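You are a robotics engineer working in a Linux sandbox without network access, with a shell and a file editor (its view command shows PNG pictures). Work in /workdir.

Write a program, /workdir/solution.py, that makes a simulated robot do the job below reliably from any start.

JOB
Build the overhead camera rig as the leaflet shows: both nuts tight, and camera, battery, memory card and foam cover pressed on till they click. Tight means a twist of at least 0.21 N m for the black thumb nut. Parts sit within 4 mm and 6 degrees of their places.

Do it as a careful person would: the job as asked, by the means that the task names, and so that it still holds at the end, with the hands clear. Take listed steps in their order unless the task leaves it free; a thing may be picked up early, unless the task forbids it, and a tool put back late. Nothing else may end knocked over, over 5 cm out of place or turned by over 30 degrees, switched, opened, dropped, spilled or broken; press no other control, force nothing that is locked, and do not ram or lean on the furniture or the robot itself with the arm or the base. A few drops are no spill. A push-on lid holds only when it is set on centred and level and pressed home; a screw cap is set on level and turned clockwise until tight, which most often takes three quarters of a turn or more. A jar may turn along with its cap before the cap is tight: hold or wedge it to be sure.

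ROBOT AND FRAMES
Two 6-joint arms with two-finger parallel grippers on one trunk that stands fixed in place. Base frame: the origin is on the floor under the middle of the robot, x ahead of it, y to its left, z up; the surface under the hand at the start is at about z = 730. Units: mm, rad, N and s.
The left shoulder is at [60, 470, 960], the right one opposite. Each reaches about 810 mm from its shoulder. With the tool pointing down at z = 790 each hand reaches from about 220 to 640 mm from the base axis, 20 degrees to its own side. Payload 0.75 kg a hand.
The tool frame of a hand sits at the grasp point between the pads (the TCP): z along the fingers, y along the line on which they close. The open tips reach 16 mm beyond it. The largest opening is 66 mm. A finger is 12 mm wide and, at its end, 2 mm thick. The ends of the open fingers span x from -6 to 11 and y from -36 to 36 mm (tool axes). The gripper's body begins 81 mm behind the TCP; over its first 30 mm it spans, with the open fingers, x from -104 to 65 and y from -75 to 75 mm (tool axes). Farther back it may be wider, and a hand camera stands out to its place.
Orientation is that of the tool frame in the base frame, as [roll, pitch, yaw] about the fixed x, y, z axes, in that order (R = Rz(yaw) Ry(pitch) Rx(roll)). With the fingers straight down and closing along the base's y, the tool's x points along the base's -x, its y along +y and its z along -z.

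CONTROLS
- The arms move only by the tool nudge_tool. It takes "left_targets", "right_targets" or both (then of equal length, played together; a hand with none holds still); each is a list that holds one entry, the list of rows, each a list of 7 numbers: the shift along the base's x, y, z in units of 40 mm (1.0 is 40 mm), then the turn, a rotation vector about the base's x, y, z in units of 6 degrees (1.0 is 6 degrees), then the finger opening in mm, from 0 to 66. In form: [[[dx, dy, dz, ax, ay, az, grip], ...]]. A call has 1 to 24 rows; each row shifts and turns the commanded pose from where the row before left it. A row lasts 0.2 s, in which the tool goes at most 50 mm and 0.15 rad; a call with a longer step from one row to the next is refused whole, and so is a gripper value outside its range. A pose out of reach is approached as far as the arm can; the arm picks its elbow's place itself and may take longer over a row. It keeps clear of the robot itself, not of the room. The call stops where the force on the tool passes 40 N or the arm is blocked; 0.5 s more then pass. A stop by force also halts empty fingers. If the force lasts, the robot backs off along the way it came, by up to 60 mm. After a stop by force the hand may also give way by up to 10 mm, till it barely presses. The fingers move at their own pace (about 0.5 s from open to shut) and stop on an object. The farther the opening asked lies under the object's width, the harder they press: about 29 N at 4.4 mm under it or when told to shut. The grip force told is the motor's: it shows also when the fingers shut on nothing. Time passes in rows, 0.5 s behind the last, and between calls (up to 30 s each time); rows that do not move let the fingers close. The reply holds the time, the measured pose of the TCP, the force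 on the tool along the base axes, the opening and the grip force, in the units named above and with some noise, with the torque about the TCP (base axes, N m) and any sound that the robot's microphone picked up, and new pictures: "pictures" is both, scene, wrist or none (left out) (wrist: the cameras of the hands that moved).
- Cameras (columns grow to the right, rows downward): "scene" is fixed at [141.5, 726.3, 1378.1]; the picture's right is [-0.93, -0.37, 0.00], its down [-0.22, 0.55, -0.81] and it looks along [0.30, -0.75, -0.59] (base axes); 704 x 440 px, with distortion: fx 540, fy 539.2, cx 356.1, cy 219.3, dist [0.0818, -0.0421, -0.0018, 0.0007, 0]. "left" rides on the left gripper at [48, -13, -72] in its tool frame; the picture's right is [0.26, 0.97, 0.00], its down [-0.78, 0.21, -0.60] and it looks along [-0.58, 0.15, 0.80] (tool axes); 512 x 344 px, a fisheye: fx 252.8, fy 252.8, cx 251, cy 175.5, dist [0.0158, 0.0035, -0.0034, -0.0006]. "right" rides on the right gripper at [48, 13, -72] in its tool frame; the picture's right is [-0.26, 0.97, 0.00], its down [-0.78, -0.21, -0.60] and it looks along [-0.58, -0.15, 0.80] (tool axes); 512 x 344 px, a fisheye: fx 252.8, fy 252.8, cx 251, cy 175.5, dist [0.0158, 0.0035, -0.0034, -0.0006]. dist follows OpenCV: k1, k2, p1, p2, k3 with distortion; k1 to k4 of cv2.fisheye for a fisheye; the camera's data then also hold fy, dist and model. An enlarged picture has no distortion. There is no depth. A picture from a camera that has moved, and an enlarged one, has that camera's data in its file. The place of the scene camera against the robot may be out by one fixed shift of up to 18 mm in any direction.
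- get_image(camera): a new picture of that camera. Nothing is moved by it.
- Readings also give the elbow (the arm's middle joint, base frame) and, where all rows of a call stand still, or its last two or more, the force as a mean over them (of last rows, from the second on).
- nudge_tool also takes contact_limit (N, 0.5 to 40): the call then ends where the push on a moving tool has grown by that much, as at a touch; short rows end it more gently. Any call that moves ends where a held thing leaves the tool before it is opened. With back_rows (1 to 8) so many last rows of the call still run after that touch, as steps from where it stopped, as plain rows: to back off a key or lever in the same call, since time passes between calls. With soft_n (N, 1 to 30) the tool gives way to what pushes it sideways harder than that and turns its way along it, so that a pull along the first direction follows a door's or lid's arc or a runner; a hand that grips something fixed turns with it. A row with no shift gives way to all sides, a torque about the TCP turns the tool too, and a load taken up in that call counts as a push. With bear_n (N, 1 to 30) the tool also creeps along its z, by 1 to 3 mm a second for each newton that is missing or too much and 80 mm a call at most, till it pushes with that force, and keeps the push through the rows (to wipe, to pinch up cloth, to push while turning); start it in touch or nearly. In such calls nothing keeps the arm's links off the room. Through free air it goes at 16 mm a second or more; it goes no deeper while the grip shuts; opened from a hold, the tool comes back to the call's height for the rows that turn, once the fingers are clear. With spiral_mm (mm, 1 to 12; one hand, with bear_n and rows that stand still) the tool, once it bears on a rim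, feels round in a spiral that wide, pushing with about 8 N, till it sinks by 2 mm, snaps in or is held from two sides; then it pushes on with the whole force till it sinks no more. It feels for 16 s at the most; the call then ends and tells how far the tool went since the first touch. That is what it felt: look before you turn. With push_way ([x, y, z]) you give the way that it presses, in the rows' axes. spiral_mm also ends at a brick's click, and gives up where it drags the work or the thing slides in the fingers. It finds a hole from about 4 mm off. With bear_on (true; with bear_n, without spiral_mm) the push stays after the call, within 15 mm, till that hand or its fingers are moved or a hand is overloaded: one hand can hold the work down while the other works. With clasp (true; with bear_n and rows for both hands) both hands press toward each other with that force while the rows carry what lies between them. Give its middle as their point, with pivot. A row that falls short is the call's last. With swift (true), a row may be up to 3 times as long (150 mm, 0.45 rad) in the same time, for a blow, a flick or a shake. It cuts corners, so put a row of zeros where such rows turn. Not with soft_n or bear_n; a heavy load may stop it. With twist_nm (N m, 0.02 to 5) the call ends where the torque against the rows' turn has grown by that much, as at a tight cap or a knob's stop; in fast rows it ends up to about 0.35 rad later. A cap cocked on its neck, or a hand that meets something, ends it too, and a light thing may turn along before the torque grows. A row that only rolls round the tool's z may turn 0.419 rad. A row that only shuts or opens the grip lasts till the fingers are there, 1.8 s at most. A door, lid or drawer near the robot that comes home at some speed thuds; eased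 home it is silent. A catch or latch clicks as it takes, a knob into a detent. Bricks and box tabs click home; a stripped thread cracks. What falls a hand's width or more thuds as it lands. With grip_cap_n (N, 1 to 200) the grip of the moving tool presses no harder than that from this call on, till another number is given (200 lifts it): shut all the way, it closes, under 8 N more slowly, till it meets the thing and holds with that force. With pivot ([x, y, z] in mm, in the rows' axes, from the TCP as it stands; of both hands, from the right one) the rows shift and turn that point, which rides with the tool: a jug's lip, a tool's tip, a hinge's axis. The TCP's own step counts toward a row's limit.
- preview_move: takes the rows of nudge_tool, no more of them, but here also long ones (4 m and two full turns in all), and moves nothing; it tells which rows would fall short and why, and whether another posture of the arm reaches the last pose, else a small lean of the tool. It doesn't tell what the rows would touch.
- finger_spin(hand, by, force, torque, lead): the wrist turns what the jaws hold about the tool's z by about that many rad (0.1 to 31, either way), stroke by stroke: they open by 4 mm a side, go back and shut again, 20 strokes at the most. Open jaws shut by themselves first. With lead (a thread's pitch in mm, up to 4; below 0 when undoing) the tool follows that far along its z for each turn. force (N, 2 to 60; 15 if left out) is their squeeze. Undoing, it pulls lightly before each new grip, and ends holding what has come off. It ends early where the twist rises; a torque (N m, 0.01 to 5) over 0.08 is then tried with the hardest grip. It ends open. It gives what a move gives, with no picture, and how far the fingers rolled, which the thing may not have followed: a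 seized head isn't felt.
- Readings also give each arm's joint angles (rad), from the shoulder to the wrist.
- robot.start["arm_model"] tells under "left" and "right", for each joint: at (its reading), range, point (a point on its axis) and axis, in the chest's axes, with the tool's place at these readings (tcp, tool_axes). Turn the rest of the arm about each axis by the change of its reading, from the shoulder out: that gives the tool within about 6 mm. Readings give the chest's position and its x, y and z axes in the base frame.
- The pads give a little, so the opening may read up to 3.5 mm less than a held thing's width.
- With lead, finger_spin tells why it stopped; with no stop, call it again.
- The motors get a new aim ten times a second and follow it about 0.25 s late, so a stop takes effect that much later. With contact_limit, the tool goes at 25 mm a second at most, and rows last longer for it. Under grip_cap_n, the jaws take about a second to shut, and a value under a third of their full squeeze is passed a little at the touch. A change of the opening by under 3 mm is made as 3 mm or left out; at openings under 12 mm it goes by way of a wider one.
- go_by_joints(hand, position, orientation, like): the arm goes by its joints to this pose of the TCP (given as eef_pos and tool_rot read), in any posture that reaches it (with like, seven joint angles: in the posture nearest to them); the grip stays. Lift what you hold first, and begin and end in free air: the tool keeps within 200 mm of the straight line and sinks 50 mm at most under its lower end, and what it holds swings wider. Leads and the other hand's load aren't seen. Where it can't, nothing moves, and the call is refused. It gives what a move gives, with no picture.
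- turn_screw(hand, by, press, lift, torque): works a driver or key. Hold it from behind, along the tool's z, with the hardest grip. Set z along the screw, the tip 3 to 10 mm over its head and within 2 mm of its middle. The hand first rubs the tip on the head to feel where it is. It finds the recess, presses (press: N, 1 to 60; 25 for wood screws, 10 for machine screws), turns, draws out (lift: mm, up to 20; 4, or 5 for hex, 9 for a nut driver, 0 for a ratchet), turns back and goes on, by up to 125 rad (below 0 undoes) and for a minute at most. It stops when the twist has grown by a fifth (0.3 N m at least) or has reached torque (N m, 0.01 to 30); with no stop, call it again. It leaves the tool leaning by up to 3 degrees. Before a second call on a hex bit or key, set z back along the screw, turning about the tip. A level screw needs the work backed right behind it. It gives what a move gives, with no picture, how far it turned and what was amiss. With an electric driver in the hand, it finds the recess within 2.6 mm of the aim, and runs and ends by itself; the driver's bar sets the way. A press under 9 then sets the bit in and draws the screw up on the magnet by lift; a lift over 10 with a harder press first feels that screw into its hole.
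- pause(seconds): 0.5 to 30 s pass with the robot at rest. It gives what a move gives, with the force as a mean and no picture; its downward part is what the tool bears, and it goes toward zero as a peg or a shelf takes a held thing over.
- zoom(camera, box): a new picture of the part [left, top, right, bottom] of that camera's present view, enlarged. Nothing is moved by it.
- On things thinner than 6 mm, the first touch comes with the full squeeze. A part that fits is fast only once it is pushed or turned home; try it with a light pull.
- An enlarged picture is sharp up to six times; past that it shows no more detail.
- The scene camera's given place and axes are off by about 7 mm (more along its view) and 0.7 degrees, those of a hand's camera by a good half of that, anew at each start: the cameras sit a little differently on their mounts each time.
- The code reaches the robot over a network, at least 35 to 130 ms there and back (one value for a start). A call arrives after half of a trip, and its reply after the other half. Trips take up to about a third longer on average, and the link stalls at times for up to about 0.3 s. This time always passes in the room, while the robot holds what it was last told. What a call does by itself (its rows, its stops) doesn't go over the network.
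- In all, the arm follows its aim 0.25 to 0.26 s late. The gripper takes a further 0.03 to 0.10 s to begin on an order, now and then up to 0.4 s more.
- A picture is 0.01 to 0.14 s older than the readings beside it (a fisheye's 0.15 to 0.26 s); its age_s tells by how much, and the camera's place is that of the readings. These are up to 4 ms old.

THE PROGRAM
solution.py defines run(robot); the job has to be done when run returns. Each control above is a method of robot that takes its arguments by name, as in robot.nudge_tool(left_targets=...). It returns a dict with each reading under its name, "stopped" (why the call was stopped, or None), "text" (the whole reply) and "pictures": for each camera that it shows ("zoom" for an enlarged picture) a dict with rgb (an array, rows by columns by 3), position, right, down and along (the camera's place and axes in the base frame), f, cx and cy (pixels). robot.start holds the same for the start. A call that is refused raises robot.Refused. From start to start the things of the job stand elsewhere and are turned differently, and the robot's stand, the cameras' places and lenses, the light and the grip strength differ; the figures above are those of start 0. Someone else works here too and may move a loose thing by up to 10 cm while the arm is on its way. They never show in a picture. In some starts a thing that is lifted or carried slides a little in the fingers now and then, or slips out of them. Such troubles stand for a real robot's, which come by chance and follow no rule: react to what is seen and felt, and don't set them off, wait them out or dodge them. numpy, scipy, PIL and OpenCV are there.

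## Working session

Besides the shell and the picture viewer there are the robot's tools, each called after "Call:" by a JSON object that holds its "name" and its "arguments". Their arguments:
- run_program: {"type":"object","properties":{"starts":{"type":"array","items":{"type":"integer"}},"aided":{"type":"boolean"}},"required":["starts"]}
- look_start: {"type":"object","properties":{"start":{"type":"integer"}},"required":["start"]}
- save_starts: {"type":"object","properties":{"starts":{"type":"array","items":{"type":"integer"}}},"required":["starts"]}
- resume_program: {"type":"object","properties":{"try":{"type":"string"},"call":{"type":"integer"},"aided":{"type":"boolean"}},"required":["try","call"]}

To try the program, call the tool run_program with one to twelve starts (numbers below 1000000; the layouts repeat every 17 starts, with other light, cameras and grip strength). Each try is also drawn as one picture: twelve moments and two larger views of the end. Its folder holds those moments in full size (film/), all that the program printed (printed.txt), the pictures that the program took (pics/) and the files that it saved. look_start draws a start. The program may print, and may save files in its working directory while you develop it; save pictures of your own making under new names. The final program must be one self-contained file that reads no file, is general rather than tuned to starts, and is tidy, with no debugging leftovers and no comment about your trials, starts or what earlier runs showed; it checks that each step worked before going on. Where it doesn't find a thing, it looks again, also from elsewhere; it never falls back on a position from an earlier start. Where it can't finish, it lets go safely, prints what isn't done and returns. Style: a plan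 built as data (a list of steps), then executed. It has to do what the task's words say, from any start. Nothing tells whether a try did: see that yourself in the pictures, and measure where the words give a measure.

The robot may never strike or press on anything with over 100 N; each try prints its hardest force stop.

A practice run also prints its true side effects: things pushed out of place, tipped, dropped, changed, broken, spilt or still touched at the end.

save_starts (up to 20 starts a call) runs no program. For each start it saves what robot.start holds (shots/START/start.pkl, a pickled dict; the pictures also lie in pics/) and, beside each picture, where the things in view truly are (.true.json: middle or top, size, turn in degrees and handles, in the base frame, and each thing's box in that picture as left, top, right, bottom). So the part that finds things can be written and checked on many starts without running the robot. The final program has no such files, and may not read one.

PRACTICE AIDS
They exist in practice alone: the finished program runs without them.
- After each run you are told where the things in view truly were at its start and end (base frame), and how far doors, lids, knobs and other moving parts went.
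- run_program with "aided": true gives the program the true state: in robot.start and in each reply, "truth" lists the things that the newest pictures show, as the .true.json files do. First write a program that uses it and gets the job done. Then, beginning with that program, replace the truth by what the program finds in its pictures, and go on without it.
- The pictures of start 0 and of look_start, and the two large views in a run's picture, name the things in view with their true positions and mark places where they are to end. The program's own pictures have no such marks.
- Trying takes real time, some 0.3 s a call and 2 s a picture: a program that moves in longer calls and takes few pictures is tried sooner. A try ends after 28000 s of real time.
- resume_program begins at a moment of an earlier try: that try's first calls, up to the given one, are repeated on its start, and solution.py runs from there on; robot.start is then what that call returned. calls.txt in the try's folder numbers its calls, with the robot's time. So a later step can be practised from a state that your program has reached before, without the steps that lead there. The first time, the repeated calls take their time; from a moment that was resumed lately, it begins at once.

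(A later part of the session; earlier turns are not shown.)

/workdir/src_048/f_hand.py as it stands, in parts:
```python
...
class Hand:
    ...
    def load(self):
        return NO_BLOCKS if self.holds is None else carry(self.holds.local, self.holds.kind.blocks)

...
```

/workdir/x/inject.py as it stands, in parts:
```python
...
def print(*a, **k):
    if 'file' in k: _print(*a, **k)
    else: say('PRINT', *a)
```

```bash
cd /workdir && grep -n "STEP" runs/048_start135/log.txt; awk -v a=1085 -v b=1330 '$1>=a && $1<=b' runs/048_start135/log.txt | grep -v "drive\|  go \|glide\|lead\|push" | cut -c1-190 | head -90
```

```text
1:   0.0 #0 STEP 0 survey cpu 1
50:  59.2 #37 STEP 1 foot cpu 17
70:  88.4 #59 STEP 2 left post cpu 17
116: 131.2 #98 STEP 3 right post cpu 21
174: 195.1 #148 STEP 4 left sleeve cpu 28
229: 252.6 #195 STEP 5 right sleeve cpu 34
310: 379.1 #266 STEP 6 left light panel cpu 50
436: 505.5 #373 STEP 7 right light panel cpu 57
503: 574.6 #433 STEP 8 left diffuser cpu 63
546: 615.2 #470 STEP 9 right diffuser cpu 67
635: 724.9 #551 STEP 10 bridge cpu 81
684: 768.1 #592 STEP 11 left nut cpu 86
774: 888.2 #667 STEP 12 tightening of the left nut cpu 103
867:1085.3 #732 STEP 13 right nut cpu 106
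905:1113.6 #762 STEP 14 tightening of the right nut cpu 110
1573:2724.2 #1231 STEP 15 lens cpu 127
1618:2769.4 #1269 STEP 16 camera cpu 131
1688:2844.4 #1328 STEP 17 memory card cpu 137
1734:2895.5 #1366 STEP 18 battery cpu 139
1779:2937.1 #1403 STEP 19 microphone cpu 142
1818:2973.2 #1434 STEP 20 foam cover cpu 147
1085.3 #732 STEP 13 right nut cpu 106
1085.3 #732   plan nut 2.5 pick cpu 0
1085.3 #732   pick nut at [ 373.4 -452.5  727.8]: right tilt -15 at [ 5.1  0.  20. ] w29 cost 2.3
1088.5 #734     look r nut 0.70 (2.8,0.4)
1089.6 #736     look r nut 0.69 (0.5,0.1)
1092.9 #738     shut 28.3 (w 29) force 28.8
1094.3 #740     hold r open 28.3 0.65 0.65 0.64 0.65 0.64 moved [ 0.  -0.3  0. ] [-0.4  0.1 -0.4]
1094.3 #740   plan nut 0.2 insert cpu 0
1094.3 #740   insert right tilt -15 at [ 4.4 -2.6 20.4] w29 cost 0.2
1102.0 #744     hold r open 28.3 0.67 0.67 0.69 0.67 0.67 0.71 0.71 0.68 0.68 0.69 moved [-0.1 -1.4 -0. ] [-0.1  0.2  0.6]
1102.0 #745     look r nut 0.63 (0.4,0.1); right light panel 0.61 (2.8,1.9)
1102.0 #746     look l nut 0.66 (0.0,0.0); right post 0.87 (1.3,1.1); !right light panel 0.32 (0.5,0.1)
1102.0 #746    watch h 14.7 error [5.34 1.99]
1104.6 #748     look r nut 0.64 (0.2,0.0); right light panel 0.61 (1.1,0.3)
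1104.6 #749     look l nut 0.67 (0.1,0.1); right post 0.87 (0.2,0.1); !right light panel 0.35 (0.6,0.1)
1104.6 #749    watch h 8.1 error [1.05 0.42]
1105.8 #751     look r nut 0.64 (0.1,0.0); right light panel 0.50 (0.4,0.2)
1105.8 #752     look l nut 0.70 (0.2,0.1); right post 0.87 (0.2,0.0); !right light panel 0.36 (0.6,0.2)
1105.8 #752    watch h 5.1 error [0.43 0.25]
1105.8 #752    slide from 14.1 error [0.43 0.25]
1105.8 #752    lowest -3.0
1110.5 #757    slid True to -0.8 error [1.08 0.33]
1110.5 #758     look r nut 0.68 (0.1,0.0)
1113.6 #762    seen height -1.9 off [ 0.4 -1.2 -1.8  0.2 -0.3  0.1] nut 0.53 (1.9,0.1)
1113.6 #762 STEP 14 tightening of the right nut cpu 110
1113.6 #762   turning right tilt 15 at [-0.3  0.  18.7] w29 cost 0.1 swing (np.int64(42), np.int64(-90))
1126.2 #766     look r right nut 0.47 (6.6,0.6)
1128.3 #769     look r right nut 0.53 (1.7,0.5)
1134.0 #772    twist  h 6.1 0..-73/-73 borne 0.03 grip 28.7 28.5
1137.9 #774     look r right nut 0.66 (8.3,0.6); right light panel 0.49 (0.3,0.8)
1137.9 #774    watch h -16.1 error [0.24 0.28]
1142.8 #775    twist  h 2.6 42..-89/-89 borne 0.08 grip 28.0 29.1
1151.8 #777    twist  h 2.2 42..-84/-84 borne 0.08 grip 28.7 28.6
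1160.3 #779    twist  h 1.8 42..-81/-81 borne 0.07 grip 29.0 24.3
1168.6 #781    twist  h 1.5 42..-77/-77 borne 0.08 grip 29.0 22.9
1177.1 #783    twist  h 1.1 42..-86/-86 borne 0.05 grip 29.0 23.5
1185.6 #785    twist  h 0.7 42..-70/-70 borne 0.06 grip 28.3 28.7
1189.4 #787     look r right nut 0.66 (3.5,0.2); right light panel 0.50 (1.0,0.2)
1189.4 #787    watch h -17.4 error [0.26 0.22]
1194.1 #788    twist  h 0.0 42..-79/-79 borne 0.03 grip 29.0 28.3
1203.1 #790    twist  h 0.0 42..-81/-81 borne 0.08 grip 28.7 22.7
1212.3 #792    twist  h 0.0 42..-83/-83 borne 0.03 grip 28.3 28.4
1221.1 #794    twist  h 0.0 42..-74/-74 borne 0.07 grip 28.3 29.1
1229.9 #796    twist  h 0.0 42..-82/-82 borne 0.07 grip 28.3 29.0
1238.7 #798    twist  h 0.0 42..-73/-73 borne 0.08 grip 28.3 28.0
1243.2 #800     look r right nut 0.65 (2.0,0.2); right light panel 0.49 (0.5,0.1)
1243.2 #800    watch h -17.4 error [0.15 0.2 ]
1247.9 #801    twist  h 0.0 42..-78/-78 borne 0.10 grip 28.3 28.7
1256.3 #803   REPLY stopped in row 16 (right hand): the held thing left the tool; the commanded pose is now the measured one []
1257.2 #804    twist  h 0.0 42..-43/-88 borne 0.20 grip 21.7 0.0
1264.7 #807    twist TEST h 0.0 22..-20/-20 borne 0.20 grip 25.5 26.5
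1271.3 #810    twist TEST h 0.0 22..-17/-17 borne 0.20 grip 28.3 28.3
1277.3 #813    twist TEST h 0.0 22..-5/-5 borne 0.20 grip 28.0 28.8
1283.7 #816    twist TEST h 0.0 22..-16/-16 borne 0.20 grip 28.0 28.4
1286.8 #819     look r !right nut 0.32 (4.5,0.1); !right post 0.39 (5.6,0.2); !right light panel 0.22 (1.8,0.1)
1290.1 #821 PRINT trouble: the right nut is not as it was thought to be
1294.2 #824   turning right tilt 23 at [-1.4  0.  18.6] w29 cost 0.2 swing (np.int64(36), np.int64(-90))
1299.4 #827     look r right nut 0.72 (2.6,0.4)
1302.2 #831     look r right nut 0.71 (0.3,0.1)
1307.5 #833    twist  h 0.0 0..-88/-88 borne 0.02 grip 28.3 28.5
1311.7 #835     look r !right nut 0.41 (7.1,0.3); right post 0.65 (7.7,1.2); !right light panel 0.38 (1.8,0.2)
1315.2 #837 PRINT trouble: the right nut is not as it was thought to be
1319.7 #840   turning right tilt 15 at [-0.4  0.  21.3] w29 cost 0.2 swing (np.int64(54), np.int64(-90))
1326.0 #843     look r right nut 0.65 (2.6,0.5)
1327.0 #845     look r right nut 0.66 (0.8,0.2)
```

```bash
cd /workdir && awk -v a=1315 -v b=2730 '$1>=a && $1<=b' runs/048_start135/log.txt | grep "twist\|PRINT\|turning\|REPLY" | awk '/twist/{printf "%s%s:%s ", ($4=="TEST"?"T":""), $(NF-5), $(NF-3); next} {print ""; print substr($0,1,130)}'; echo; cat runs/048_start135/printed.txt | tail -20;  awk -v a=888 -v b=1086 '$1>=a && $1<=b' runs/048_start135/log.txt | grep "twist\|PRINT\|turning\|REPLY\|watch" | cut -c1-100
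```

```text
1315.2 #837 PRINT trouble: the right nut is not as it was thought to be

1319.7 #840   turning right tilt 15 at [-0.4  0.  21.3] w29 cost 0.2 swing (np.int64(54), np.int64(-90))
0..-73/-73:0.06 54..-88/-88:0.05 54..-70/-70:0.05 54..-70/-70:0.05 54..-84/-84:0.11 54..-83/-83:0.04 54..-84/-84:0.07 54..-89/-89:0.06 54..-82/-82:0.04 54..-80/-80:0.04 54..-77/-77:0.04 54..-77/-77:0.03 54..-72/-72:0.06 54..-75/-75:0.07 54..-86/-86:0.05 54..-77/-77:0.08 54..-79/-79:0.03 54..-82/-82:0.09 54..-82/-82:0.04 54..-88/-88:0.03 54..-77/-77:0.05 54..-79/-79:0.07 54..-70/-70:0.05 54..-73/-73:0.07 54..-73/-73:0.08 54..-83/-83:0.05 54..-80/-80:0.04 54..-89/-89:0.08 54..-71/-71:0.11 54..-72/-72:0.05 54..-80/-80:0.05 54..-88/-88:0.07 54..-78/-78:0.09 54..-74/-74:0.04 54..-86/-86:0.08 
1647.6 #924 PRINT trouble: the right nut does not get tight

1652.3 #927   turning right tilt 15 at [-0.4  0.  21.3] w29 cost 0.4 swing (np.int64(72), np.int64(-78))
0..-67/-67:0.06 72..-65/-65:0.09 72..-70/-70:0.05 72..-59/-59:0.08 72..-68/-68:0.11 72..-67/-67:0.11 72..-62/-62:0.10 72..-66/-66:0.08 72..-75/-75:0.03 72..-70/-70:0.06 72..-60/-60:0.12 72..-64/-64:0.05 72..-61/-61:0.09 72..-64/-64:0.08 72..-73/-73:0.05 72..-68/-68:0.10 72..-58/-58:0.08 72..-65/-65:0.07 72..-63/-63:0.11 72..-64/-64:0.06 72..-62/-62:0.08 72..-70/-70:0.11 72..-75/-75:0.07 72..-66/-66:0.07 72..-76/-76:0.12 72..-76/-76:0.06 72..-67/-67:0.06 72..-73/-73:0.09 72..-66/-66:0.08 72..-63/-63:0.05 72..-74/-74:0.00 72..-67/-67:0.12 72..-61/-61:0.08 72..-69/-69:0.10 
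1976.6 #1007 PRINT trouble: the right nut does not get tight

1982.2 #1010   turning right tilt 15 at [-0.4  0.  21.3] w29 cost 0.7 swing (np.int64(72), np.int64(-78))
0..-62/-62:0.00 72..-63/-63:0.07 72..-68/-68:0.06 72..-67/-67:0.10 72..-76/-76:0.05 72..-68/-68:0.06 72..-71/-71:0.05 72..-68/-68:0.08 72..-67/-67:0.05 72..-60/-60:0.08 72..-62/-62:0.06 72..-67/-67:0.09 72..-64/-64:0.10 72..-67/-67:0.09 72..-61/-61:0.07 72..-70/-70:0.12 72..-61/-61:0.07 72..-73/-73:0.06 72..-74/-74:0.07 72..-61/-61:0.10 72..-65/-65:0.00 72..-73/-73:0.05 72..-60/-60:0.11 72..-75/-75:0.04 72..-69/-69:0.05 72..-66/-66:0.10 72..-73/-73:0.09 72..-75/-75:0.04 72..-58/-58:0.07 72..-74/-74:0.12 72..-64/-64:0.03 72..-63/-63:0.05 72..-76/-76:0.06 72..-62/-62:0.07 
2306.1 #1090 PRINT trouble: the right nut does not get tight

2311.4 #1093   turning right tilt 23 at [-1.8  0.  21.1] w29 cost 0.8 swing (np.int64(48), np.int64(-90))
0..-86/-86:0.11 
2329.2 #1104 PRINT trouble: the right nut is not as it was thought to be

2334.5 #1107   turning right tilt 30 at [-3.2  0.  20.8] w29 cost 1.2 swing (np.int64(36), np.int64(-90))
0..-77/-77:0.04 36..-72/-72:0.03 36..-77/-77:0.08 36..-77/-77:0.06 36..-79/-79:0.06 
2387.1 #1127   REPLY stopped in row 8 (right hand): the held thing left the tool; the commanded pose is now the measured one []
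36..-1/-89:0.20 
2393.8 #1131 PRINT trouble: the fingers did not shut on the right nut

2397.5 #1134   turning right tilt 15 at [-0.3  0.  18.7] w29 cost 0.8 swing (np.int64(30), np.int64(-90))
0..-79/-79:0.02 30..-78/-78:0.04 30..-78/-78:0.04 30..-72/-72:0.05 30..-83/-83:0.06 30..-79/-79:0.07 30..-74/-74:0.03 30..-78/-78:0.07 30..-85/-85:0.07 30..-76/-76:0.05 30..-86/-86:0.07 30..-75/-75:0.09 30..-72/-72:0.03 30..-85/-85:0.04 30..-85/-85:0.07 30..-80/-80:0.04 30..-83/-83:0.04 30..-75/-75:0.05 30..-88/-88:0.10 30..-85/-85:0.06 30..-85/-85:0.08 30..-74/-74:0.07 30..-76/-76:0.08 30..-77/-77:0.01 30..-74/-74:0.07 30..-70/-70:0.07 30..-81/-81:0.07 30..-70/-70:0.08 30..-74/-74:0.08 30..-80/-80:0.07 30..-70/-70:0.07 30..-86/-86:0.04 30..-88/-88:0.05 30..-78/-78:0.06 30..-76/-76:0.04 30..-85/-85:0.08 30..-85/-85:0.11 30..-81/-81:0.09 30..-85/-85:0.05 30..-87/-87:0.05 
2720.1 #1228 PRINT trouble: the right nut does not get tight

gave up right sleeve
gave up tightening of the right nut
 888.2 #667   turning left tilt 38 at [-4.5  0.  20.3] w29 cost 1.0 swing (np.int64(90), np.int64(-2
 905.3 #675    twist  h 6.9 0..-22/-22 borne 0.10 grip 29.0 29.0
 909.3 #677    watch h -9.2 error [0.13 0.13]
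 913.6 #678    twist  h 6.5 90..-15/-15 borne 0.07 grip 28.7 28.5
 921.6 #680    twist  h 6.2 90..-11/-11 borne 0.12 grip 28.7 28.2
 928.9 #682    twist  h 5.9 90..-9/-9 borne 0.10 grip 28.3 28.9
 936.7 #684    twist  h 5.6 90..-23/-23 borne 0.06 grip 29.0 28.6
 944.4 #686    twist  h 5.3 90..-9/-9 borne 0.08 grip 28.7 28.9
 951.8 #688    twist  h 5.0 90..-6/-6 borne 0.04 grip 29.0 24.3
 955.2 #690    watch h -10.9 error [0.37 0.29]
 959.6 #691    twist  h 4.7 90..-8/-8 borne 0.10 grip 28.3 28.7
 967.2 #693    twist  h 4.4 90..-14/-14 borne 0.11 grip 28.3 23.0
 974.9 #695    twist  h 4.1 90..-20/-20 borne 0.08 grip 29.0 24.3
 982.2 #697    twist  h 3.8 90..-5/-5 borne 0.05 grip 29.0 23.5
 989.3 #699    twist  h 3.4 90..-13/-13 borne 0.09 grip 29.0 23.7
 996.8 #701    twist  h 3.1 90..-19/-19 borne 0.10 grip 28.3 28.7
1000.5 #703    watch h -13.3 error [0.18 0.17]
1004.8 #704    twist  h 2.5 90..-19/-19 borne 0.08 grip 28.7 28.5
1012.9 #706    twist  h 2.2 90..-12/-12 borne 0.06 grip 29.0 24.1
1020.5 #708    twist  h 1.9 90..-14/-14 borne 0.10 grip 28.3 28.2
1028.8 #710    twist  h 1.5 90..-23/-23 borne 0.12 grip 28.7 28.7
1036.4 #712    twist  h 1.2 90..-11/-11 borne 0.09 grip 28.3 28.8
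1043.9 #714    twist  h 0.9 90..-11/-11 borne 0.09 grip 29.0 28.7
1047.3 #716    watch h -15.4 error [0.24 0.2 ]
1051.4 #717    twist  h 0.4 90..-11/-11 borne 0.09 grip 28.3 29.0
1058.7 #719    twist  h 0.1 90..-12/-12 borne 0.12 grip 29.0 29.0
1065.9 #721    twist  h 0.0 90..-4/-4 borne 0.35 grip 29.0 28.7
1072.9 #724    twist TEST h 0.0 22..-14/-14 borne 0.26 grip 28.3 28.1
1078.8 #727    twist TEST h 0.0 22..-8/-8 borne 0.30 grip 28.3 28.3
1082.3 #730    watch h -16.3 error [0.1  0.25]
```

```bash
cd /workdir && ls runs/048_start135/ runs/048_start135/film; cat x/ovm.py; ./py x/ovm.py 4 0.7 048_start135:760 048_start135:762 048_start135:766 048_start135:774 048_start135:787 048_start135:819 048_start135:835 048_start135:845
```

```text
runs/048_start135/:
belief.txt
calls.txt
film
film.png
log.txt
o
pics
printed.txt
rows.pkl
solution.py
state

runs/048_start135/film:
00_0s.png
01_79s.png
02_136s.png
03_271s.png
04_536s.png
05_740s.png
06_1016s.png
07_1252s.png
08_1722s.png
09_2360s.png
10_2621s.png
11_3045s.png
"""ovm.py cols scale run:call ... (raw=1 for raw pictures)"""
from dev import *
ims=[]
for a in sys.argv[3:]:
    run,c=a.split(':'); run=glob.glob('runs/%s*'%run)[0]
    f=glob.glob(run+'/o/%04d*'%int(c))
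    if f: im=cv2.imread(f[0]); cv2.putText(im,a[-12:],(4,18),0,.6,(0,255,255),2); ims.append(im)
grid(ims,int(sys.argv[1]),scale=float(sys.argv[2]))
```

View /workdir/v/m1.png

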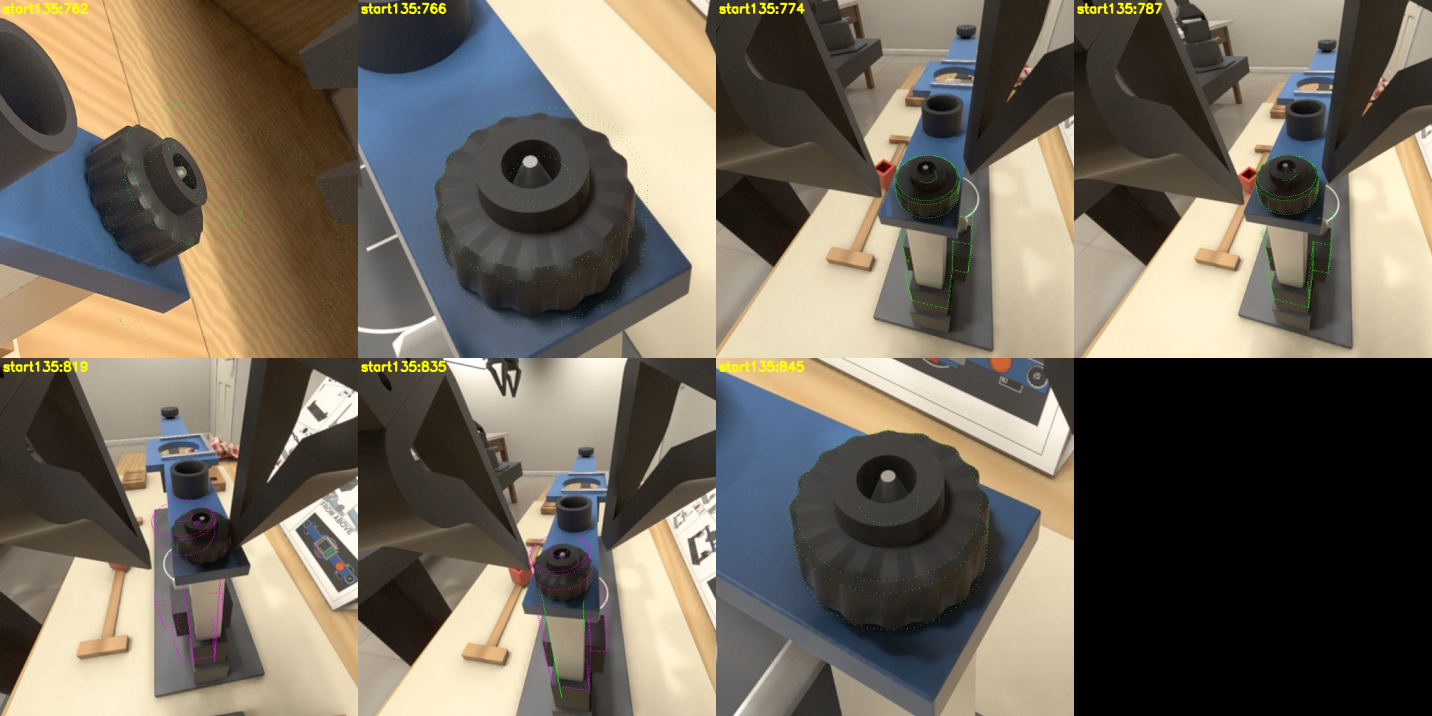

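```bash
cd /workdir && awk -v a=768 -v b=888 '$1>=a && $1<=b' runs/048_start135/log.txt | grep -v "drive\|  go \|glide\|lead\|push" | cut -c1-170 | head -50; cat x/cal.py | head -40; sed -n 1,247p src/c_pic.py
```

```text
 768.1 #592    seen height -1.1 off [ 0.8 -3.1 -1.1 -0.1 -0.1  0.3] bridge 0.76 (0.8,0.1)
 768.1 #592 STEP 11 left nut cpu 86
 768.1 #592   plan nut 4.9 pick cpu 2
 768.1 #592   pick nut at [ 345.4 -187.6  742. ]: right tilt 60 at [-7.9  0.  17.8] w29 cost 2.7
 778.9 #595     look r nut 0.84 (3.1,0.2)
 780.2 #597     look r nut 0.86 (0.4,0.0)
 784.5 #600     shut 29.0 (w 29) force 28.4
 786.0 #602     hold r open 29.0 0.81 0.81 0.81 0.80 0.80 moved [ 0.4  0.4 -0.6] [-0.2  0.3 -0.6]
 786.0 #602   plan nut 1.7 insert cpu 0
 786.0 #602   insert right tilt 60 at [-4.2  7.3 16.3] w29 cost 1.7
 791.7 #604 DROP nut [402.7 -50.1 809.4] row 7 of 20
 795.0 #606 PRINT trouble: injected
 795.0 #606   lose nut
 800.9 #610     judge sleeve wide 0.81/0.74 0.69/0.77L 0.64/0.56 0.64/0.56 [419. -19. 760.]
 800.9 #611     judge sleeve close 0.80/0.85L 0.80/0.84L 0.55/0.52 0.54/0.52 [419. -14. 763.]
 800.9 #611     judge nut wide 0.35/0.37 0.35/0.40 0.31/0.41 0.31/0.42 [ 545. -109.  767.]
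 800.9 #611   scan left missing ['nut']
 810.2 #614     judge nut wide 0.78/0.73 0.64/0.74L 0.58/0.48 0.56/0.57 [394. -48. 750.]
 810.2 #615     judge nut close 0.76/0.74 0.76/0.74 0.59/0.75L 0.59/0.75L [394. -47. 750.]
 810.2 #615   scan left missing []
 810.2 #615   plan nut 6.6 pick cpu 2
 810.2 #615   pick nut at [394.  -47.4 741.5]: right tilt -8 at [ 3.8  0.  20.6] w29 cost 1.6
 824.0 #619     look r nut 0.71 (0.3,0.0)
 825.3 #621     look r nut 0.71 (0.4,0.0)
 829.5 #624     shut 29.0 (w 29) force 28.9
 830.9 #626     hold r open 29.0 0.69 0.69 0.69 0.68 0.68 moved [ 0.  -0.3  0. ] [-0.2  0.3 -0.8]
 830.9 #626   plan nut 6.0 set down cpu 2
 830.9 #626   set_down nut at [394.1 -44.9 764.4]: right tilt -8 at [-2.3  2.4 21.1] w29 cost 0.5
 842.9 #629     hold r open 29.0 0.73 0.73 0.73 0.73 0.72 moved [0. 0. 0.] [-0.1  0.1 -0.3]
 848.8 #634     look r nut 0.70 (0.9,0.1)
 848.8 #634   plan nut 1.9 pick cpu 1
 848.8 #634   pick nut at [368.7 -60.4 741.6]: left tilt -23 at [ 6.2  0.  19.3] w29 cost 1.7
 860.7 #638     look l nut 0.81 (0.9,0.1)
 862.0 #640     look l nut 0.76 (1.2,0.1)
 866.1 #643     shut 28.3 (w 29) force 28.7
 867.5 #645     hold l open 28.3 0.79 0.79 0.79 0.79 0.80 moved [-0.1 -0.2 -0. ] [-1.   0.1 -1. ]
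 867.5 #645   plan nut 0.2 insert cpu 0
 867.5 #645   insert left tilt -23 at [ 4.7  0.1 19. ] w29 cost 0.2
 876.8 #649     hold l open 28.3 0.81 0.81 0.81 0.81 0.81 0.88 0.88 0.88 0.88 0.87 moved [ 0. -0.  0.] [-1.2 -0.1 -0.3]
 876.8 #650     look l nut 0.80 (1.2,0.1)
 876.8 #651     look r nut 0.84 (0.0,0.1); left light panel 0.76 (0.7,0.1); left diffuser 0.77 (0.5,0.2)
 876.8 #651    watch h 13.2 error [1.53 0.61]
 879.4 #653     look l nut 0.80 (0.1,0.0)
 879.4 #654     look r nut 0.83 (0.2,0.1); left light panel 0.75 (0.1,0.0); left diffuser 0.79 (0.1,0.0)
 879.4 #654    watch h 7.3 error [1.98 0.6 ]
 880.6 #656     look l nut 0.79 (0.1,0.0)
 880.6 #657     look r left light panel 0.81 (0.1,0.0); left diffuser 0.78 (0.0,0.0)
 880.6 #657    watch h 4.5 error [0.84 0.17]
 880.6 #657    slide from 13.5 error [0.84 0.17]
 880.6 #657    lowest -3.0
"""replay of the survey's wide pictures of a run; zooms are cut from the wide picture unless a logged one covers the box"""
exec(open('x/st.py').read())
import functools
@functools.cache
def files(d): return dict(zip([int(l.split()[0]) for l in open(d+'/calls.txt') if l.split()[-1]=='zoom'],sorted(glob.glob(d+'/pics/*_zoom.png'),key=lambda f:int(f.split('/')[-1].split('_')[0]))))
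def view_of(d,n):
    f=files(d)[n]; v=json.load(open(f[:-3]+'json')); v['rgb']=cv2.imread(f)[...,::-1].copy(); return v
class Replay:
    Refused=KeyError
    def __init__(s,d,cls):
        s.d=d; s.w=state(d,0,cls); s.w.robot=s; s.R=pickle.load(open(d+'/rows.pkl','rb'))
    def zoom(s,camera,box):
        h=getattr(s.w,camera); f,m,_=h.optics; b=np.array(box,float)
        if b[2]-b[0]>=339 or s.n<5: return {'pictures':{'zoom':view_of(s.d,s.n)}}
        c=np.array([[b[0],b[1]],[b[2],b[3]],[b[0],b[3]],[b[2],b[1]]])-m; r=norm(c,1)[:,None]; xy=np.tan(r/f)*c/r
        best=view_of(s.d,s.n)
        for n in s.more:
            v=view_of(s.d,n); p=xy*v['f']+(v['cx'],v['cy'])
            if norm((p.min(0)+p.max(0))/2-256)<70 and np.ptp(p,axis=0).max()<680: best=v
        return {'pictures':{'zoom':best}}
    def wides(s,last=999):
        """yields (call, hand) standing at each first picture after a move"""
        fresh=False; rows=[r for r in s.R if r[1] not in('lag',)]
        for i,r in enumerate(rows):
            if r[0]>last: return
            if r[1]!='view': s.w.take(dict(r[3],text='')); fresh=True; continue
            if not fresh: continue
            fresh=False; s.n=r[0]; h=getattr(s.w,r[2]); s.more=[]
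            for q in rows[i+1:]:
                if q[1]!='view': break
                s.more.append(q[0])
            if s.n<5: s.w.check_mount(h)
            else: yield s.n,h
DIRS=sorted(glob.glob('runs/044_start*'))


# ---------------------------------------------------------------- fitting shapes to pictures

FAINT_EDGE, CHANCE_MATCH = 2.0, 0.2
GAMMA = 2.2
DIRECTIONS = 8
# Ranges of hue and saturation (of 256) and of brightness (per cent of the picture's white).
COLOURS = {'blue': ((135, 175), (58, 300), (25, 200)), 'red': ((-14, 12), (90, 300), (12, 200)),
           'orange': ((5, 20), (180, 300), (20, 200)), 'yellow': ((23, 40), (180, 300), (25, 200)),
           'green': ((62, 122), (70, 300), (10, 200)), 'brown': ((10, 25), (85, 200), (20, 80)),
           'dark': ((-99, 300), (-99, 110), (-99, 60)), 'grey': ((-99, 300), (-99, 85), (-99, 75)),
           'pale': ((-99, 300), (-300, -17), (28, 200))}
NOISE = np.random.default_rng(0).standard_normal((1200, 6))

# A fitted pose, the share of its outline that lies on edges, the points of that outline and how well each does,
# and what the picture alone says of the pose: the information matrix and the gradient of its likelihood.
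Fit = namedtuple('Fit', 'T score points matches information pull', defaults=(0.0, (), (), None, None))


def clearness(step):
    return step ** 2 / (step ** 2 + FAINT_EDGE ** 2)


def lengths_at(pixels):
    """How much of an outline's length each of its points stands for."""
    return np.minimum(KDTree(pixels).query(pixels, (2, 3))[0].mean(1), 30)


class Picture:
    """An undistorted picture. Poses here are in the camera's frame: x right, y down, z along."""

    def __init__(self, data):
        self.rgb = np.ascontiguousarray(data['rgb'])
        self.f, self.middle = data['f'], np.array([data['cx'], data['cy']])
        self.size = np.array(self.rgb.shape[1::-1])
        self.tone = cv2.GaussianBlur(np.sqrt(self.rgb.astype(np.float32) + 12) * 16, (0, 0), 0.8)
        self.light = cv2.GaussianBlur((self.rgb / np.float32(255)) ** GAMMA, (0, 0), 0.7)
        self.screens = np.zeros((0, 3, 3))
        self.maps = None

    def project(self, points):
        return self.f * points[..., :2] / np.maximum(points[..., 2:], 1.0) + self.middle

    def rays(self, pixels):
        xy = (np.asarray(pixels, float) - self.middle) / self.f
        return np.concatenate([xy, np.ones_like(xy[..., :1])], -1)

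    def inside(self, pixels, margin=3):
        return ((pixels > margin) & (pixels < self.size - 1 - margin)).all(-1)

    def sample(self, image, pixels):
        flat = pixels.reshape(len(pixels), -1, 2).astype(np.float32)
        values = cv2.remap(image, flat, None, cv2.INTER_LINEAR, borderMode=cv2.BORDER_REPLICATE)
        return values.reshape(pixels.shape[:-1] + image.shape[2:])

    def tint(self, colour, board=None):
        """How well each pixel has the colour, from 0 to 1. Pale is reckoned against the pixels that show the board."""
        hsv = cv2.cvtColor(cv2.GaussianBlur(self.rgb, (0, 0), 1), cv2.COLOR_RGB2HSV_FULL).astype(np.float32)
        hsv[..., 0] = (hsv[..., 0] + 40) % 256 - 40
        hsv[..., 2] *= 100 / np.percentile(hsv[::4, ::4, 2], 93)
        if colour == 'pale':
            hsv[..., 1] -= np.median(np.r_[hsv[board, 1], 55])
        low, high = np.float32(COLOURS[colour]).T
        return np.clip(0.5 + np.minimum(hsv - low, high - hsv) / np.float32((4, 30, 20)), 0, 1).min(2)

    def stands_out(self, ground):
        """How clearly each pixel of a ground differs from most of that ground, from 0 to 1."""
        return np.clip(norm(self.tone[ground] - np.median(self.tone[ground], 0), 1) / 25 - 1.2, 0, 1)

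    def mark_bonus(self, kind, T):
        """What a pose gains if the picture shows the part's red tab, or its stripes, where the part then has them."""
        if kind.tab is not None:
            return 0.2 * self.sample(self.tint('red'), self.project(carry(T, [kind.tab])))[0]
        if not kind.stripes:
            return 0.0
        line = np.linspace(*min(carry(T, kind.stripes), key=norm), 30)
        red = self.sample(self.tone, self.project(line))[:, 0]
        return 0.2 * np.clip((np.abs(np.diff(red)).sum() - 2 * np.ptp(red) - 50) / 150, 0, 1)

    def cover(self, solids, grow=0):
        """The pixels that convex bodies, given by their corners, cover."""
        mask = np.zeros(self.size[::-1], np.uint8)
        for corners in np.clip(self.project(solids[solids[..., 2].max(1) > 5]), -3e4, 3e4).round().astype(np.int32):
            cv2.fillConvexPoly(mask, cv2.convexHull(corners), 1)
        return cv2.dilate(mask, None, iterations=grow) > 0

    def outline(self, shape, T, most=500, screened=True):
        """Indices of the shape's edge points that show in the picture."""
        eye = inv(T)[:3, 3]
        facing = np.einsum('nij,nj->ni', shape.sides, unit(eye - shape.points))
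        front = facing > 0
        edge = (front[:, 0] != front[:, 1]) | (shape.sharp & (facing.min(1) > 0.03))
        points = carry(T, shape.points)
        k = np.flatnonzero(edge & (points[:, 2] > 15) & self.inside(self.project(points)))
        if len(k) > 2 * most:
            k = k[np.linspace(0, len(k) - 1, 2 * most).astype(int)]
        k = k[~hidden(points[k], carry(T, shape.triangles))]
        if screened and len(self.screens):
            k = k[~hidden(points[k], self.screens, 1.5)]
        return k[np.linspace(0, len(k) - 1, min(most, len(k))).astype(int)]

    def shows(self, shape, T):
        """Whether enough of the shape's outline is in the picture and not behind the screens."""
        k = self.outline(shape, T, 100, screened=False)
        return len(k) >= 25 and hidden(carry(T, shape.points[k]), self.screens, 1.5).mean() < 0.75

    def linearise(self, shape, T, k):
        """Pixels and normals of edge points, and how far they move across their edge as T moves."""
        P, along = carry(T, shape.points[k]), shape.tangent[k] @ T[:3, :3].T
        plane = np.cross(P, along)
        plane /= norm(plane[:, :2], 1)[:, None] + 1e-9
        pull = plane * (self.f / P[:, 2:])
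        return self.project(P), plane[:, :2], np.c_[pull, np.cross(P - T[:3, 3], pull)]

    def profiles(self, pixels, normals, reach):
        """Across each edge, at whole pixels from -reach to reach: where an edge lies, and how clear it is."""
        steps = np.arange(-reach - 2, reach + 3)[None, :, None, None]
        aside = np.array([-2.0, 0, 2])[None, None, :, None]
        n = normals[:, None, None]
        light = self.sample(self.light, pixels[:, None, None] + steps * n + aside * n[..., ::-1] * (1, -1)).mean(2)
        tone = np.sqrt(255 * light ** (1 / GAMMA) + 12) * 16
        g = norm(light[:, 2:] - light[:, :-2], 2)
        left, mid, right = g[:, :-2], g[:, 1:-1], g[:, 2:]
        offset = np.arange(-reach, reach + 1) + np.clip(
            (right - left) / (2 * np.maximum(2 * mid - left - right, 1e-9)), -0.5, 0.5)
        step = norm(tone[:, 3:-1] - tone[:, 1:-3], 2) / 2
        return offset, step * ((mid >= left) & (mid >= right))

    def edges_near(self, pixels, normals, reach):
        """For each point the offset of the likeliest edge within reach, and how clear it is (0 to 1)."""
        offset, step = self.profiles(pixels, normals, int(np.ceil(reach)))
        clear = clearness(step)
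        best = np.argmax(clear * step ** 0.25 * np.exp(-(offset / reach) ** 2), 1)
        rows = np.arange(len(step))
        return offset[rows, best], clear[rows, best]

    def edge_maps(self):
        """At half size, for each direction: how near each pixel is to an edge of that direction."""
        if self.maps is None:
            small = cv2.resize(self.tone, None, fx=0.5, fy=0.5, interpolation=cv2.INTER_AREA)
            gx, gy = (cv2.Sobel(small, -1, *order, scale=1 / 8) for order in ((1, 0), (0, 1)))
            xx, xy, yy = (cv2.transform(p, np.ones((1, 3))) for p in (gx * gx, gx * gy, gy * gy))
            total = xx + yy
            self.maps = []
            for a in np.arange(DIRECTIONS) * np.pi / DIRECTIONS:
                step = (round(np.sin(a)), round(np.cos(a)))
                ridge = (total >= np.roll(total, step, (0, 1))) & (total >= np.roll(total, (-step[0], -step[1]), (0, 1)))
                match = ((xx - yy) * np.float32(np.cos(2 * a)) + xy * np.float32(2 * np.sin(2 * a))) / (total + 2 * FAINT_EDGE ** 2)
                self.maps.append(cv2.GaussianBlur(cv2.dilate(np.maximum(match, 0) ** 2 * ridge, None), (0, 0), 0.8))
        return self.maps

    def slide(self, shape, T, reach, count=3):
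        """The best few rough fits that T gives when its outline slides over the picture."""
        k = self.outline(shape, T, 130)
        if len(k) < 12:
            return []
        pixels, normals, _ = self.linearise(shape, T, k)
        way = np.round(np.arctan2(normals[:, 1], normals[:, 0]) / np.pi * DIRECTIONS).astype(int) % DIRECTIONS
        r, maps, lengths = int(reach / 2) + 1, self.edge_maps(), lengths_at(pixels)
        height, width = maps[0].shape
        total = np.zeros((2 * r + 1, 2 * r + 1), np.float32)
        for (u, v), i, share in zip(np.round(pixels / 2 - 0.25).astype(int), way, lengths / lengths.sum()):
            top, left = max(v - r, 0), max(u - r, 0)
            patch = maps[i][top:min(v + r + 1, height), left:min(u + r + 1, width)]
            total[top - v + r:top - v + r + patch.shape[0], left - u + r:left - u + r + patch.shape[1]] += share * patch
        total -= 0.06 * (np.hypot(*np.mgrid[-r:r + 1, -r:r + 1]) / r) ** 2
        peaks = np.argwhere(total >= cv2.dilate(total, np.ones((5, 5), np.uint8)))
        points, fits = carry(T, shape.points[k]), []
        for v, u in peaks[np.argsort(-total[peaks[:, 0], peaks[:, 1]])[:count]]:
            move = shift(*np.array([u - r, v - r]) * 2 * points[:, 2].mean() / self.f)
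            fits.append(Fit(move @ T, total[v, u], carry(move, points), np.full(len(k), total[v, u])))
        return fits

    def settle(self, shape, T, prior, spread, reach):
        """Improve T by random trials and then by least squares; spread is the covariance of the prior pose."""
        weight = np.linalg.inv(spread)
        k = self.outline(shape, T, 350)
        if len(k) < 12:
            return Fit(T)
        slack = max(1.0, shape.rough * self.f / carry(T, shape.points[k])[:, 2].mean() / 0.9)
        if reach > 3:
            pixels, normals, J = self.linearise(shape, T, k[::2])
            clear = clearness(self.profiles(pixels, normals, int(reach))[1])
            place = np.arange(-int(reach), int(reach) + 1)
            fine = np.arange(-2 * int(reach) - 6, 2 * int(reach) + 7) / 2
            start, mean = gap(prior, T), np.zeros(6)
            cover = np.linalg.inv(weight + J.T @ J / len(J) / (reach / 3.5) ** 2)
            for blur in np.maximum((1.8, 1.4, 1.1, 0.9), 0.9 * slack):
                table = (clear[:, None, :] * np.exp(-0.5 * ((fine[:, None] - place) / blur) ** 2)).max(2)
                trials = mean + NOISE @ np.linalg.cholesky(cover).T
                trials[0] = mean
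                index = np.clip(np.rint(2 * (trials @ J.T) - 2 * fine[0]), 0, len(fine) - 1).astype(np.intp)
                off = trials + start
                score = table.ravel()[index + np.arange(len(J)) * len(fine)].mean(1) - 0.004 * ((off @ weight) * off).sum(1)
                best = trials[np.argsort(-score)[:40]]
                mean, cover = best[:10].mean(0), 0.25 * cover + np.cov(best.T)
            T = moved(T, mean)
            k = self.outline(shape, T, 450)
            if len(k) < 12:
                return Fit(T)
        for near, tight in slack * np.array([(3, 1.5), (2.5, 1.0), (2, 0.7), (2, 0.6), (2, 0.5)]):
            pixels, normals, J = self.linearise(shape, T, k)
            offset, clear = self.edges_near(pixels, normals, near)
            start, d = gap(prior, T), np.zeros(6)
            for _ in range(3):
                w = clear / (1 + ((offset - J @ d) / tight) ** 2) ** 2 * min(1.0, 120 / len(k)) / slack ** 2
                information = J.T @ (w[:, None] * J)
                d = np.linalg.solve(information + weight, J.T @ (w * offset) - weight @ start)
            T = moved(T, d)
        match = clear * np.exp(-0.5 * ((offset - J @ d) / 0.9 / slack) ** 2)
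        return Fit(T, match.mean(), carry(T, shape.points[k]), match, information, J.T @ (w * (offset - J @ d)))

    def fit(self, shape, prior, spread):
        """The pose of the shape near prior that fits the picture best."""
        k = self.outline(shape, prior, 60)
        if len(k) < 8:
            return Fit(prior)
        J = self.linearise(shape, prior, k)[2]
        reach = float(np.clip(3 * np.sqrt(np.percentile(((J @ spread) * J).sum(1), 80)), 4, 150))
        starts = [fit.T for fit in self.slide(shape, prior, reach)] if reach > 7 else [prior]
        fits = [self.settle(shape, T, prior, spread, min(reach, 10)) for T in starts]
        weight = np.linalg.inv(spread)
        fit = max(fits, key=lambda fit: fit.score - 0.004 * gap(prior, fit.T) @ weight @ gap(prior, fit.T), default=Fit(prior))
        return self.polish(shape, fit, prior, spread) if reach > 12 else fit

    def evidence(self, fit):
        """What speaks for a fit: the length of outline on edges beyond what chance would give, weighed by its score."""
        return lengths_at(self.project(fit.points)) @ (fit.matches - CHANCE_MATCH) * fit.score

    def polish(self, shape, fit, prior, spread):
        """Settle a fit again for as long as that makes it clearly better."""
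        while True:
            again = self.settle(shape, fit.T, prior, spread, 8)
            if again.score < fit.score + 0.02:
                return fit
            fit = again


def spread_of(T, mm, degrees, about=None):
    """Covariance of a pose T that may be off by so much along and about its own axes."""
    R = T[:3, :3]
    A = np.zeros((6, 6))
    A[:3, :3], A[3:, 3:] = R * mm, R * np.radians(degrees)
    if about is not None:
        A[:3, 3:] = np.cross(A[3:, 3:].T, T[:3, 3] - about).T
    return A @ A.T
```

```bash
cd /workdir && grep -n "judge nut\|lose nut\|nut" runs/048_start135/log.txt | awk -F: '$1<700' | cut -c1-170 | head -30; cat x/st.py; cat x/sh.py; cat x/t_search.py
```

```text
22:  27.3 #20   scan left missing ['light panel', 'light panel', 'lens', 'sleeve', 'foam cover', 'nut', 'nut']
26:  35.5 #23     judge nut wide 0.68/0.73 0.41/0.51 [ 344. -188.  750.]
27:  35.5 #24     judge nut close 0.61/0.68 0.26/0.43 [ 344. -187.  750.]
28:  35.5 #24     judge nut wide 0.41/0.51 [ 529. -251.  750.]
29:  35.5 #24   scan right missing ['light panel', 'light panel', 'lens', 'sleeve', 'nut']
36:  41.4 #28   scan left missing ['light panel', 'lens', 'nut']
41:  50.1 #31     judge nut wide 0.81/0.77 0.15/0.35 [ 372. -450.  738.]
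42:  50.1 #32     judge nut close 0.72/0.63 0.23/0.38 [ 372. -450.  738.]
303: 370.3 #262    seen height None off [ 0.  0.  0.  0. -0. -0.] bridge 0.55 (1.4,0.1); board 0.84 (0.4,0.0); light panel 0.64 (0.3,0.0); light panel 0.66 (0.0,0.0); foa
684: 768.1 #592 STEP 11 left nut cpu 86
685: 768.1 #592   plan nut 4.9 pick cpu 2
686: 768.1 #592   pick nut at [ 345.4 -187.6  742. ]: right tilt 60 at [-7.9  0.  17.8] w29 cost 2.7
688: 778.9 #595     look r nut 0.84 (3.1,0.2)
690: 780.2 #597     look r nut 0.86 (0.4,0.0)
696: 786.0 #602   plan nut 1.7 insert cpu 0
"""state(run,k): a saved rig, offline; ideal harness"""
exec(open('x/ideal.py').read().split("if __name__=='__main__':\n  for a in sys.argv[1:]:\n    w=ideal")[0])
def state(run,k,cls=None):
    class U(pickle.Unpickler):
        def persistent_load(s,p): return None if p=='link' else G[p]
        def find_class(s,m,n): return (lambda name:G[name]) if n=='eval' else super().find_class(m,n)
    d=run if '/' in str(run) else glob.glob('runs/%03d_*'%run)[0]
    w=U(open('%s/state/%02d.pkl'%(d,k),'rb')).load()[0]
    for t in w.things: t.shape=t.kind.shape
    for h in w.hands: h.__dict__.setdefault('blind',False); h.__dict__.setdefault('bearings',2); h.senses=np.array([-h.sign,1,1,-h.sign,1,-h.sign])
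    w.__dict__.setdefault('setbacks',0); w.__class__=cls or Ideal; w.notes=[]; w.rows=0; w.bad=[]
    return w
def hs(H,n=7): return ' '.join('%s/%d/%.1f'%(','.join('%d'%round(x) for x in np.r_[h.grasp[1:3,3],np.degrees(np.arctan2(h.grasp[1,1],h.grasp[0,1]))]),tilt(h.grasp),h.cost) for h in sorted(H,key=lambda h:h.cost)[:n])+' (%d)'%len(H)
def why(w,st,n=7):
    seat=shift(z=st.short)@footing(w.bases(st))@st.place
    for t in [t for t in w.things if t.kind is st.kind and not t.built]:
        print(st.name,'at',t.T[:3,3],round(yaw_of(t.T)),'seat',seat[:3,3],'near',[(u.name,(u.centre-t.centre)[:2].round()) for u in w.things if u is not t and norm(u.centre-t.centre)<110])
        for hand in w.hands:
            g=w.grasps(hand,t)
            print(' ',hand.side,'firsts',hs(w.placed(g,t,t.T,lift_for(t)),n))
            print(' ',hand.side,'lasts ',hs(w.placed(g,t,seat,st.depth+HOVER-st.short),n))
exec(open('x/st.py').read())
import io
def unpack(b,cls=None):
    class U(pickle.Unpickler):
        def persistent_load(s,p): return None if p=='link' else G[p]
        def find_class(s,m,n): return (lambda name:G[name]) if n=='eval' else super().find_class(m,n)
    w=U(io.BytesIO(b)).load()[0]
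    for t in w.things: t.shape=t.kind.shape
    if cls: w.__class__=cls
    return w
def shots(s): return pickle.load(open('runs/047_start%d/shots.pkl'%s,'rb'))
STARTS=[100,102,108,110,115,119]
exec(open('x/sh.py').read())
NAMES={'post':'post','diffuser':'diffuser','microphone':'micro','memory card':'card','battery':'battery','light panel':'panel','nut':'nut'}
only=[a for a in sys.argv[1:] if not a.isdigit()]; starts=[int(a) for a in sys.argv[1:] if a.isdigit()] or STARTS
ims=[]
for s in starts:
    res={}
    for i,(side,b,view,truth,near) in enumerate(shots(s)):
        w=unpack(b); w.foot.built=True; w.setbacks=1; hand=[h for h in w.hands if h.side==side][0]; hand.read_view(view); pic=Picture(view)
        for t in sorted(w.things,key=lambda t:t not in (w.bridge,w.foot)):
            if t.known and not any(t.rides_on(h) for h in w.hands): w.sight(hand,pic,t,SURE_FIT)
        done=set()
        for t in w.things:
            if t.known or t.kind in done or t.name not in NAMES or (only and not any(o in t.name for o in only)): continue
            done.add(t.kind)
            if t.name=='microphone' and s in (100,102,115): continue
            T=[u for u in truth if NAMES[t.name] in u['name'] and 'rack' not in u['name'] and 'foam' not in u['name']]
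            J=w.judge(hand,pic,t,[(g,None) for g in w.guesses(hand,pic,t,t.kind.steady)],True)
            if not J or J[0][0]<SURE_FIT-0.1:
                for u in T: res.setdefault((t.name,tuple(np.round(u['centre']).astype(int)),u.get('tilt')),[]).append('.')
                continue
            c=carry(hand.camera.T@J[0][2].T,t.kind.shape.centre)
            u=min(T,key=lambda u:norm(u['centre']-c),default=None); d=norm(u['centre']-c) if u else 999
            if d>25:
                res.setdefault((t.name,'FALSE',0),[]).append('%d:%.2f'%(i,J[0][0])); ims.append(draw(pic,[(t.kind.shape,J[0][2].T)])); continue
            txt='%d:%.2f/%d'%(i,J[0][0],d)+'L'*J[0][3]
            for name,cc,rgb,f,mid,camT in near:
                if norm(cc-u['centre'])<1:
                    close=Picture(dict(rgb=rgb,f=f,cx=mid[0],cy=mid[1]))
                    K=w.judge_close(hand,close,t,J) if hasattr(w,'judge_close') else w.judge(hand,close,t,(lambda g:g+[g[0]@tw for tw in t.kind.twins])([(T_,f_.T) for wo,T_,f_,_ in J[:4] if wo>J[0][0]-0.2]),True)
                    if K:
                        P=hand.camera.T@K[0][2].T
                        txt+='>%.2f/%d/t%d'%(K[0][0],norm(carry(P,t.kind.shape.centre)-cc),np.degrees(np.arccos(np.clip(P[2,2],-1,1))))
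                        txt+='L'*K[0][3]+'(lev %.2f mark %.2f/%.2f)'%(max([k[0] for k in K if not k[3]],default=0),close.mark_bonus(t.kind,K[0][2].T),close.mark_bonus(t.kind,K[0][2].T@t.kind.twins[0]) if len(t.kind.twins) else 0)
                        if K[0][0]<0.6: ims.append(draw(close,[(t.kind.shape,K[0][2].T)]))
                    else: txt+='>none'
            res.setdefault((t.name,tuple(np.round(u['centre']).astype(int)),u.get('tilt')),[]).append(txt)
    for k,v in sorted(res.items(),key=str): print(s,k[0],*[np.array(x).tolist() for x in k[1:]],' '.join(v))
if ims: grid(ims[:18],6,out='v/m%d.png'%starts[0],scale=0.6)
```

```bash
cd /workdir && ./py x/ovm.py 4 0.7 048_start135:32 048_start135:734 048_start135:736 048_start135:740 048_start135:744 048_start135:746 048_start135:752 048_start135:758; ls shots | head -40
```

```text
0
1
10
11
12
13
14
15
16
2
3
4
5
6
7
8
9
```

View /workdir/v/m1.png

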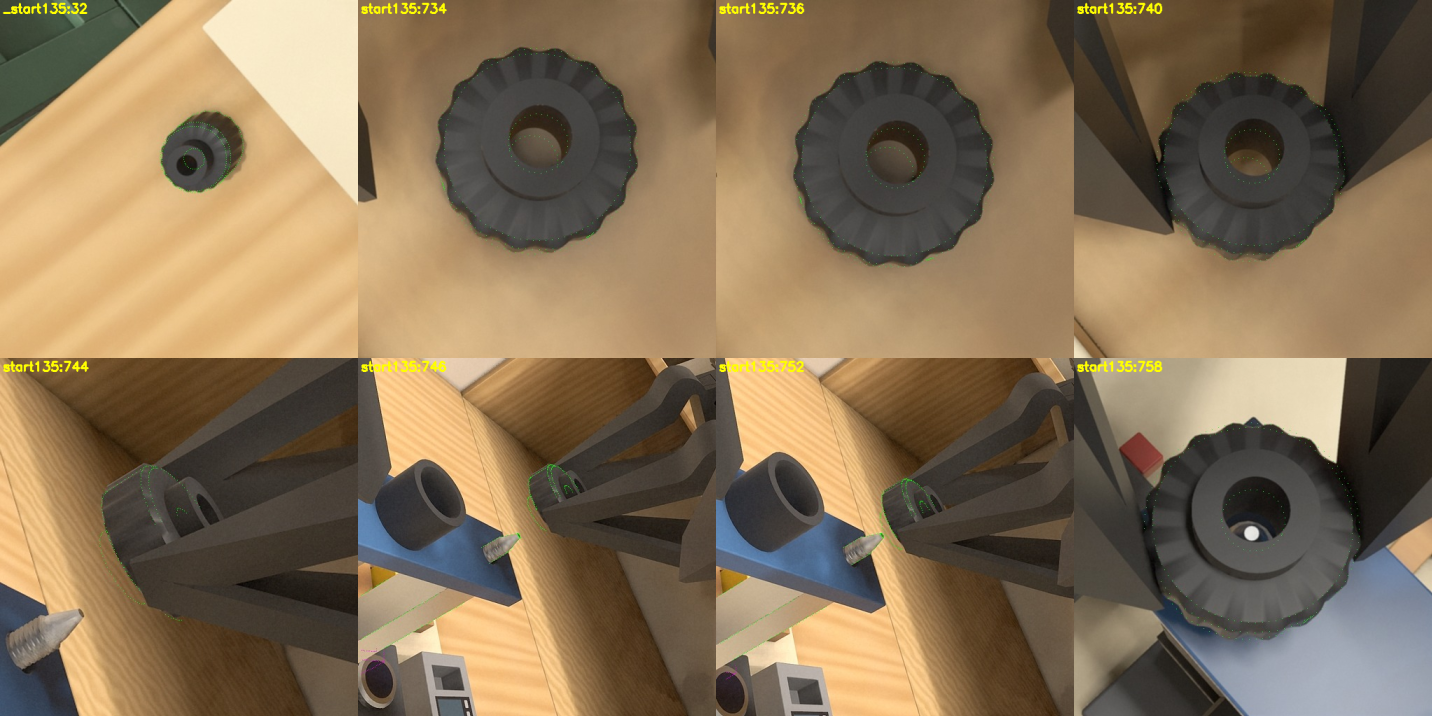

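```bash
cd /workdir && cat > x/t_n1.py <<'E'
import json,glob
for s in range(17):
    seen={}
    for f in glob.glob('shots/%d/**/*.true.json'%s,recursive=True):
        d=json.load(open(f)); d=d if isinstance(d,list) else d.get('things',d)
        for t in d:
            if 'nut' in t['name']: seen[t['name']]=[round(v) for v in t.get('centre',t.get('middle',[0]))]
    print(s,seen)
E
./py x/t_n1.py; grep -H "judge nut close" runs/04[46]_start1{01,18}/log.txt; grep -h "pick nut" runs/04[46]_start1{01,18}/log.txt
```

```text
0 {'black thumb nut': [309, -400, 750]}
1 {'black thumb nut': [342, -266, 750]}
2 {'black thumb nut': [418, -297, 750]}
3 {'black thumb nut': [296, -320, 750]}
4 {'black thumb nut': [441, -396, 750]}
5 {'black thumb nut': [289, -188, 750]}
6 {'black thumb nut': [399, -258, 750]}
7 {'black thumb nut': [353, -446, 750]}
8 {'black thumb nut': [385, -284, 750]}
9 {'black thumb nut': [340, -182, 750]}
10 {'black thumb nut': [449, -432, 738]}
11 {'black thumb nut': [370, -275, 750]}
12 {'black thumb nut': [504, -265, 750]}
13 {'black thumb nut': [325, -343, 750]}
14 {'black thumb nut': [342, -175, 750]}
15 {'black thumb nut': [297, -324, 750]}
16 {'black thumb nut': [341, -191, 750]}
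runs/044_start101/log.txt:  33.5 #27     judge nut close 0.48/0.61 0.24/0.46 [ 353. -207.  750.]
runs/044_start101/log.txt:  46.6 #35     judge nut close 0.55/0.64 0.37/0.51 [ 355. -197.  750.]
runs/044_start101/log.txt:  46.6 #36     judge nut close 0.46/0.51 0.45/0.45 [ 391. -472.  738.]
runs/044_start101/log.txt:  55.5 #43     judge nut close 0.48/0.57 [ 387. -468.  737.]
runs/044_start101/log.txt:  67.2 #51     judge nut close 0.69/0.66 0.69/0.71 [ 374. -469.  737.]
runs/046_start118/log.txt:  37.8 #25     judge nut close 0.61/0.66 0.25/0.42 [ 346. -188.  750.]
runs/046_start118/log.txt:  53.3 #33     judge nut close 0.72/0.64 0.20/0.37 [ 373. -450.  738.]
```

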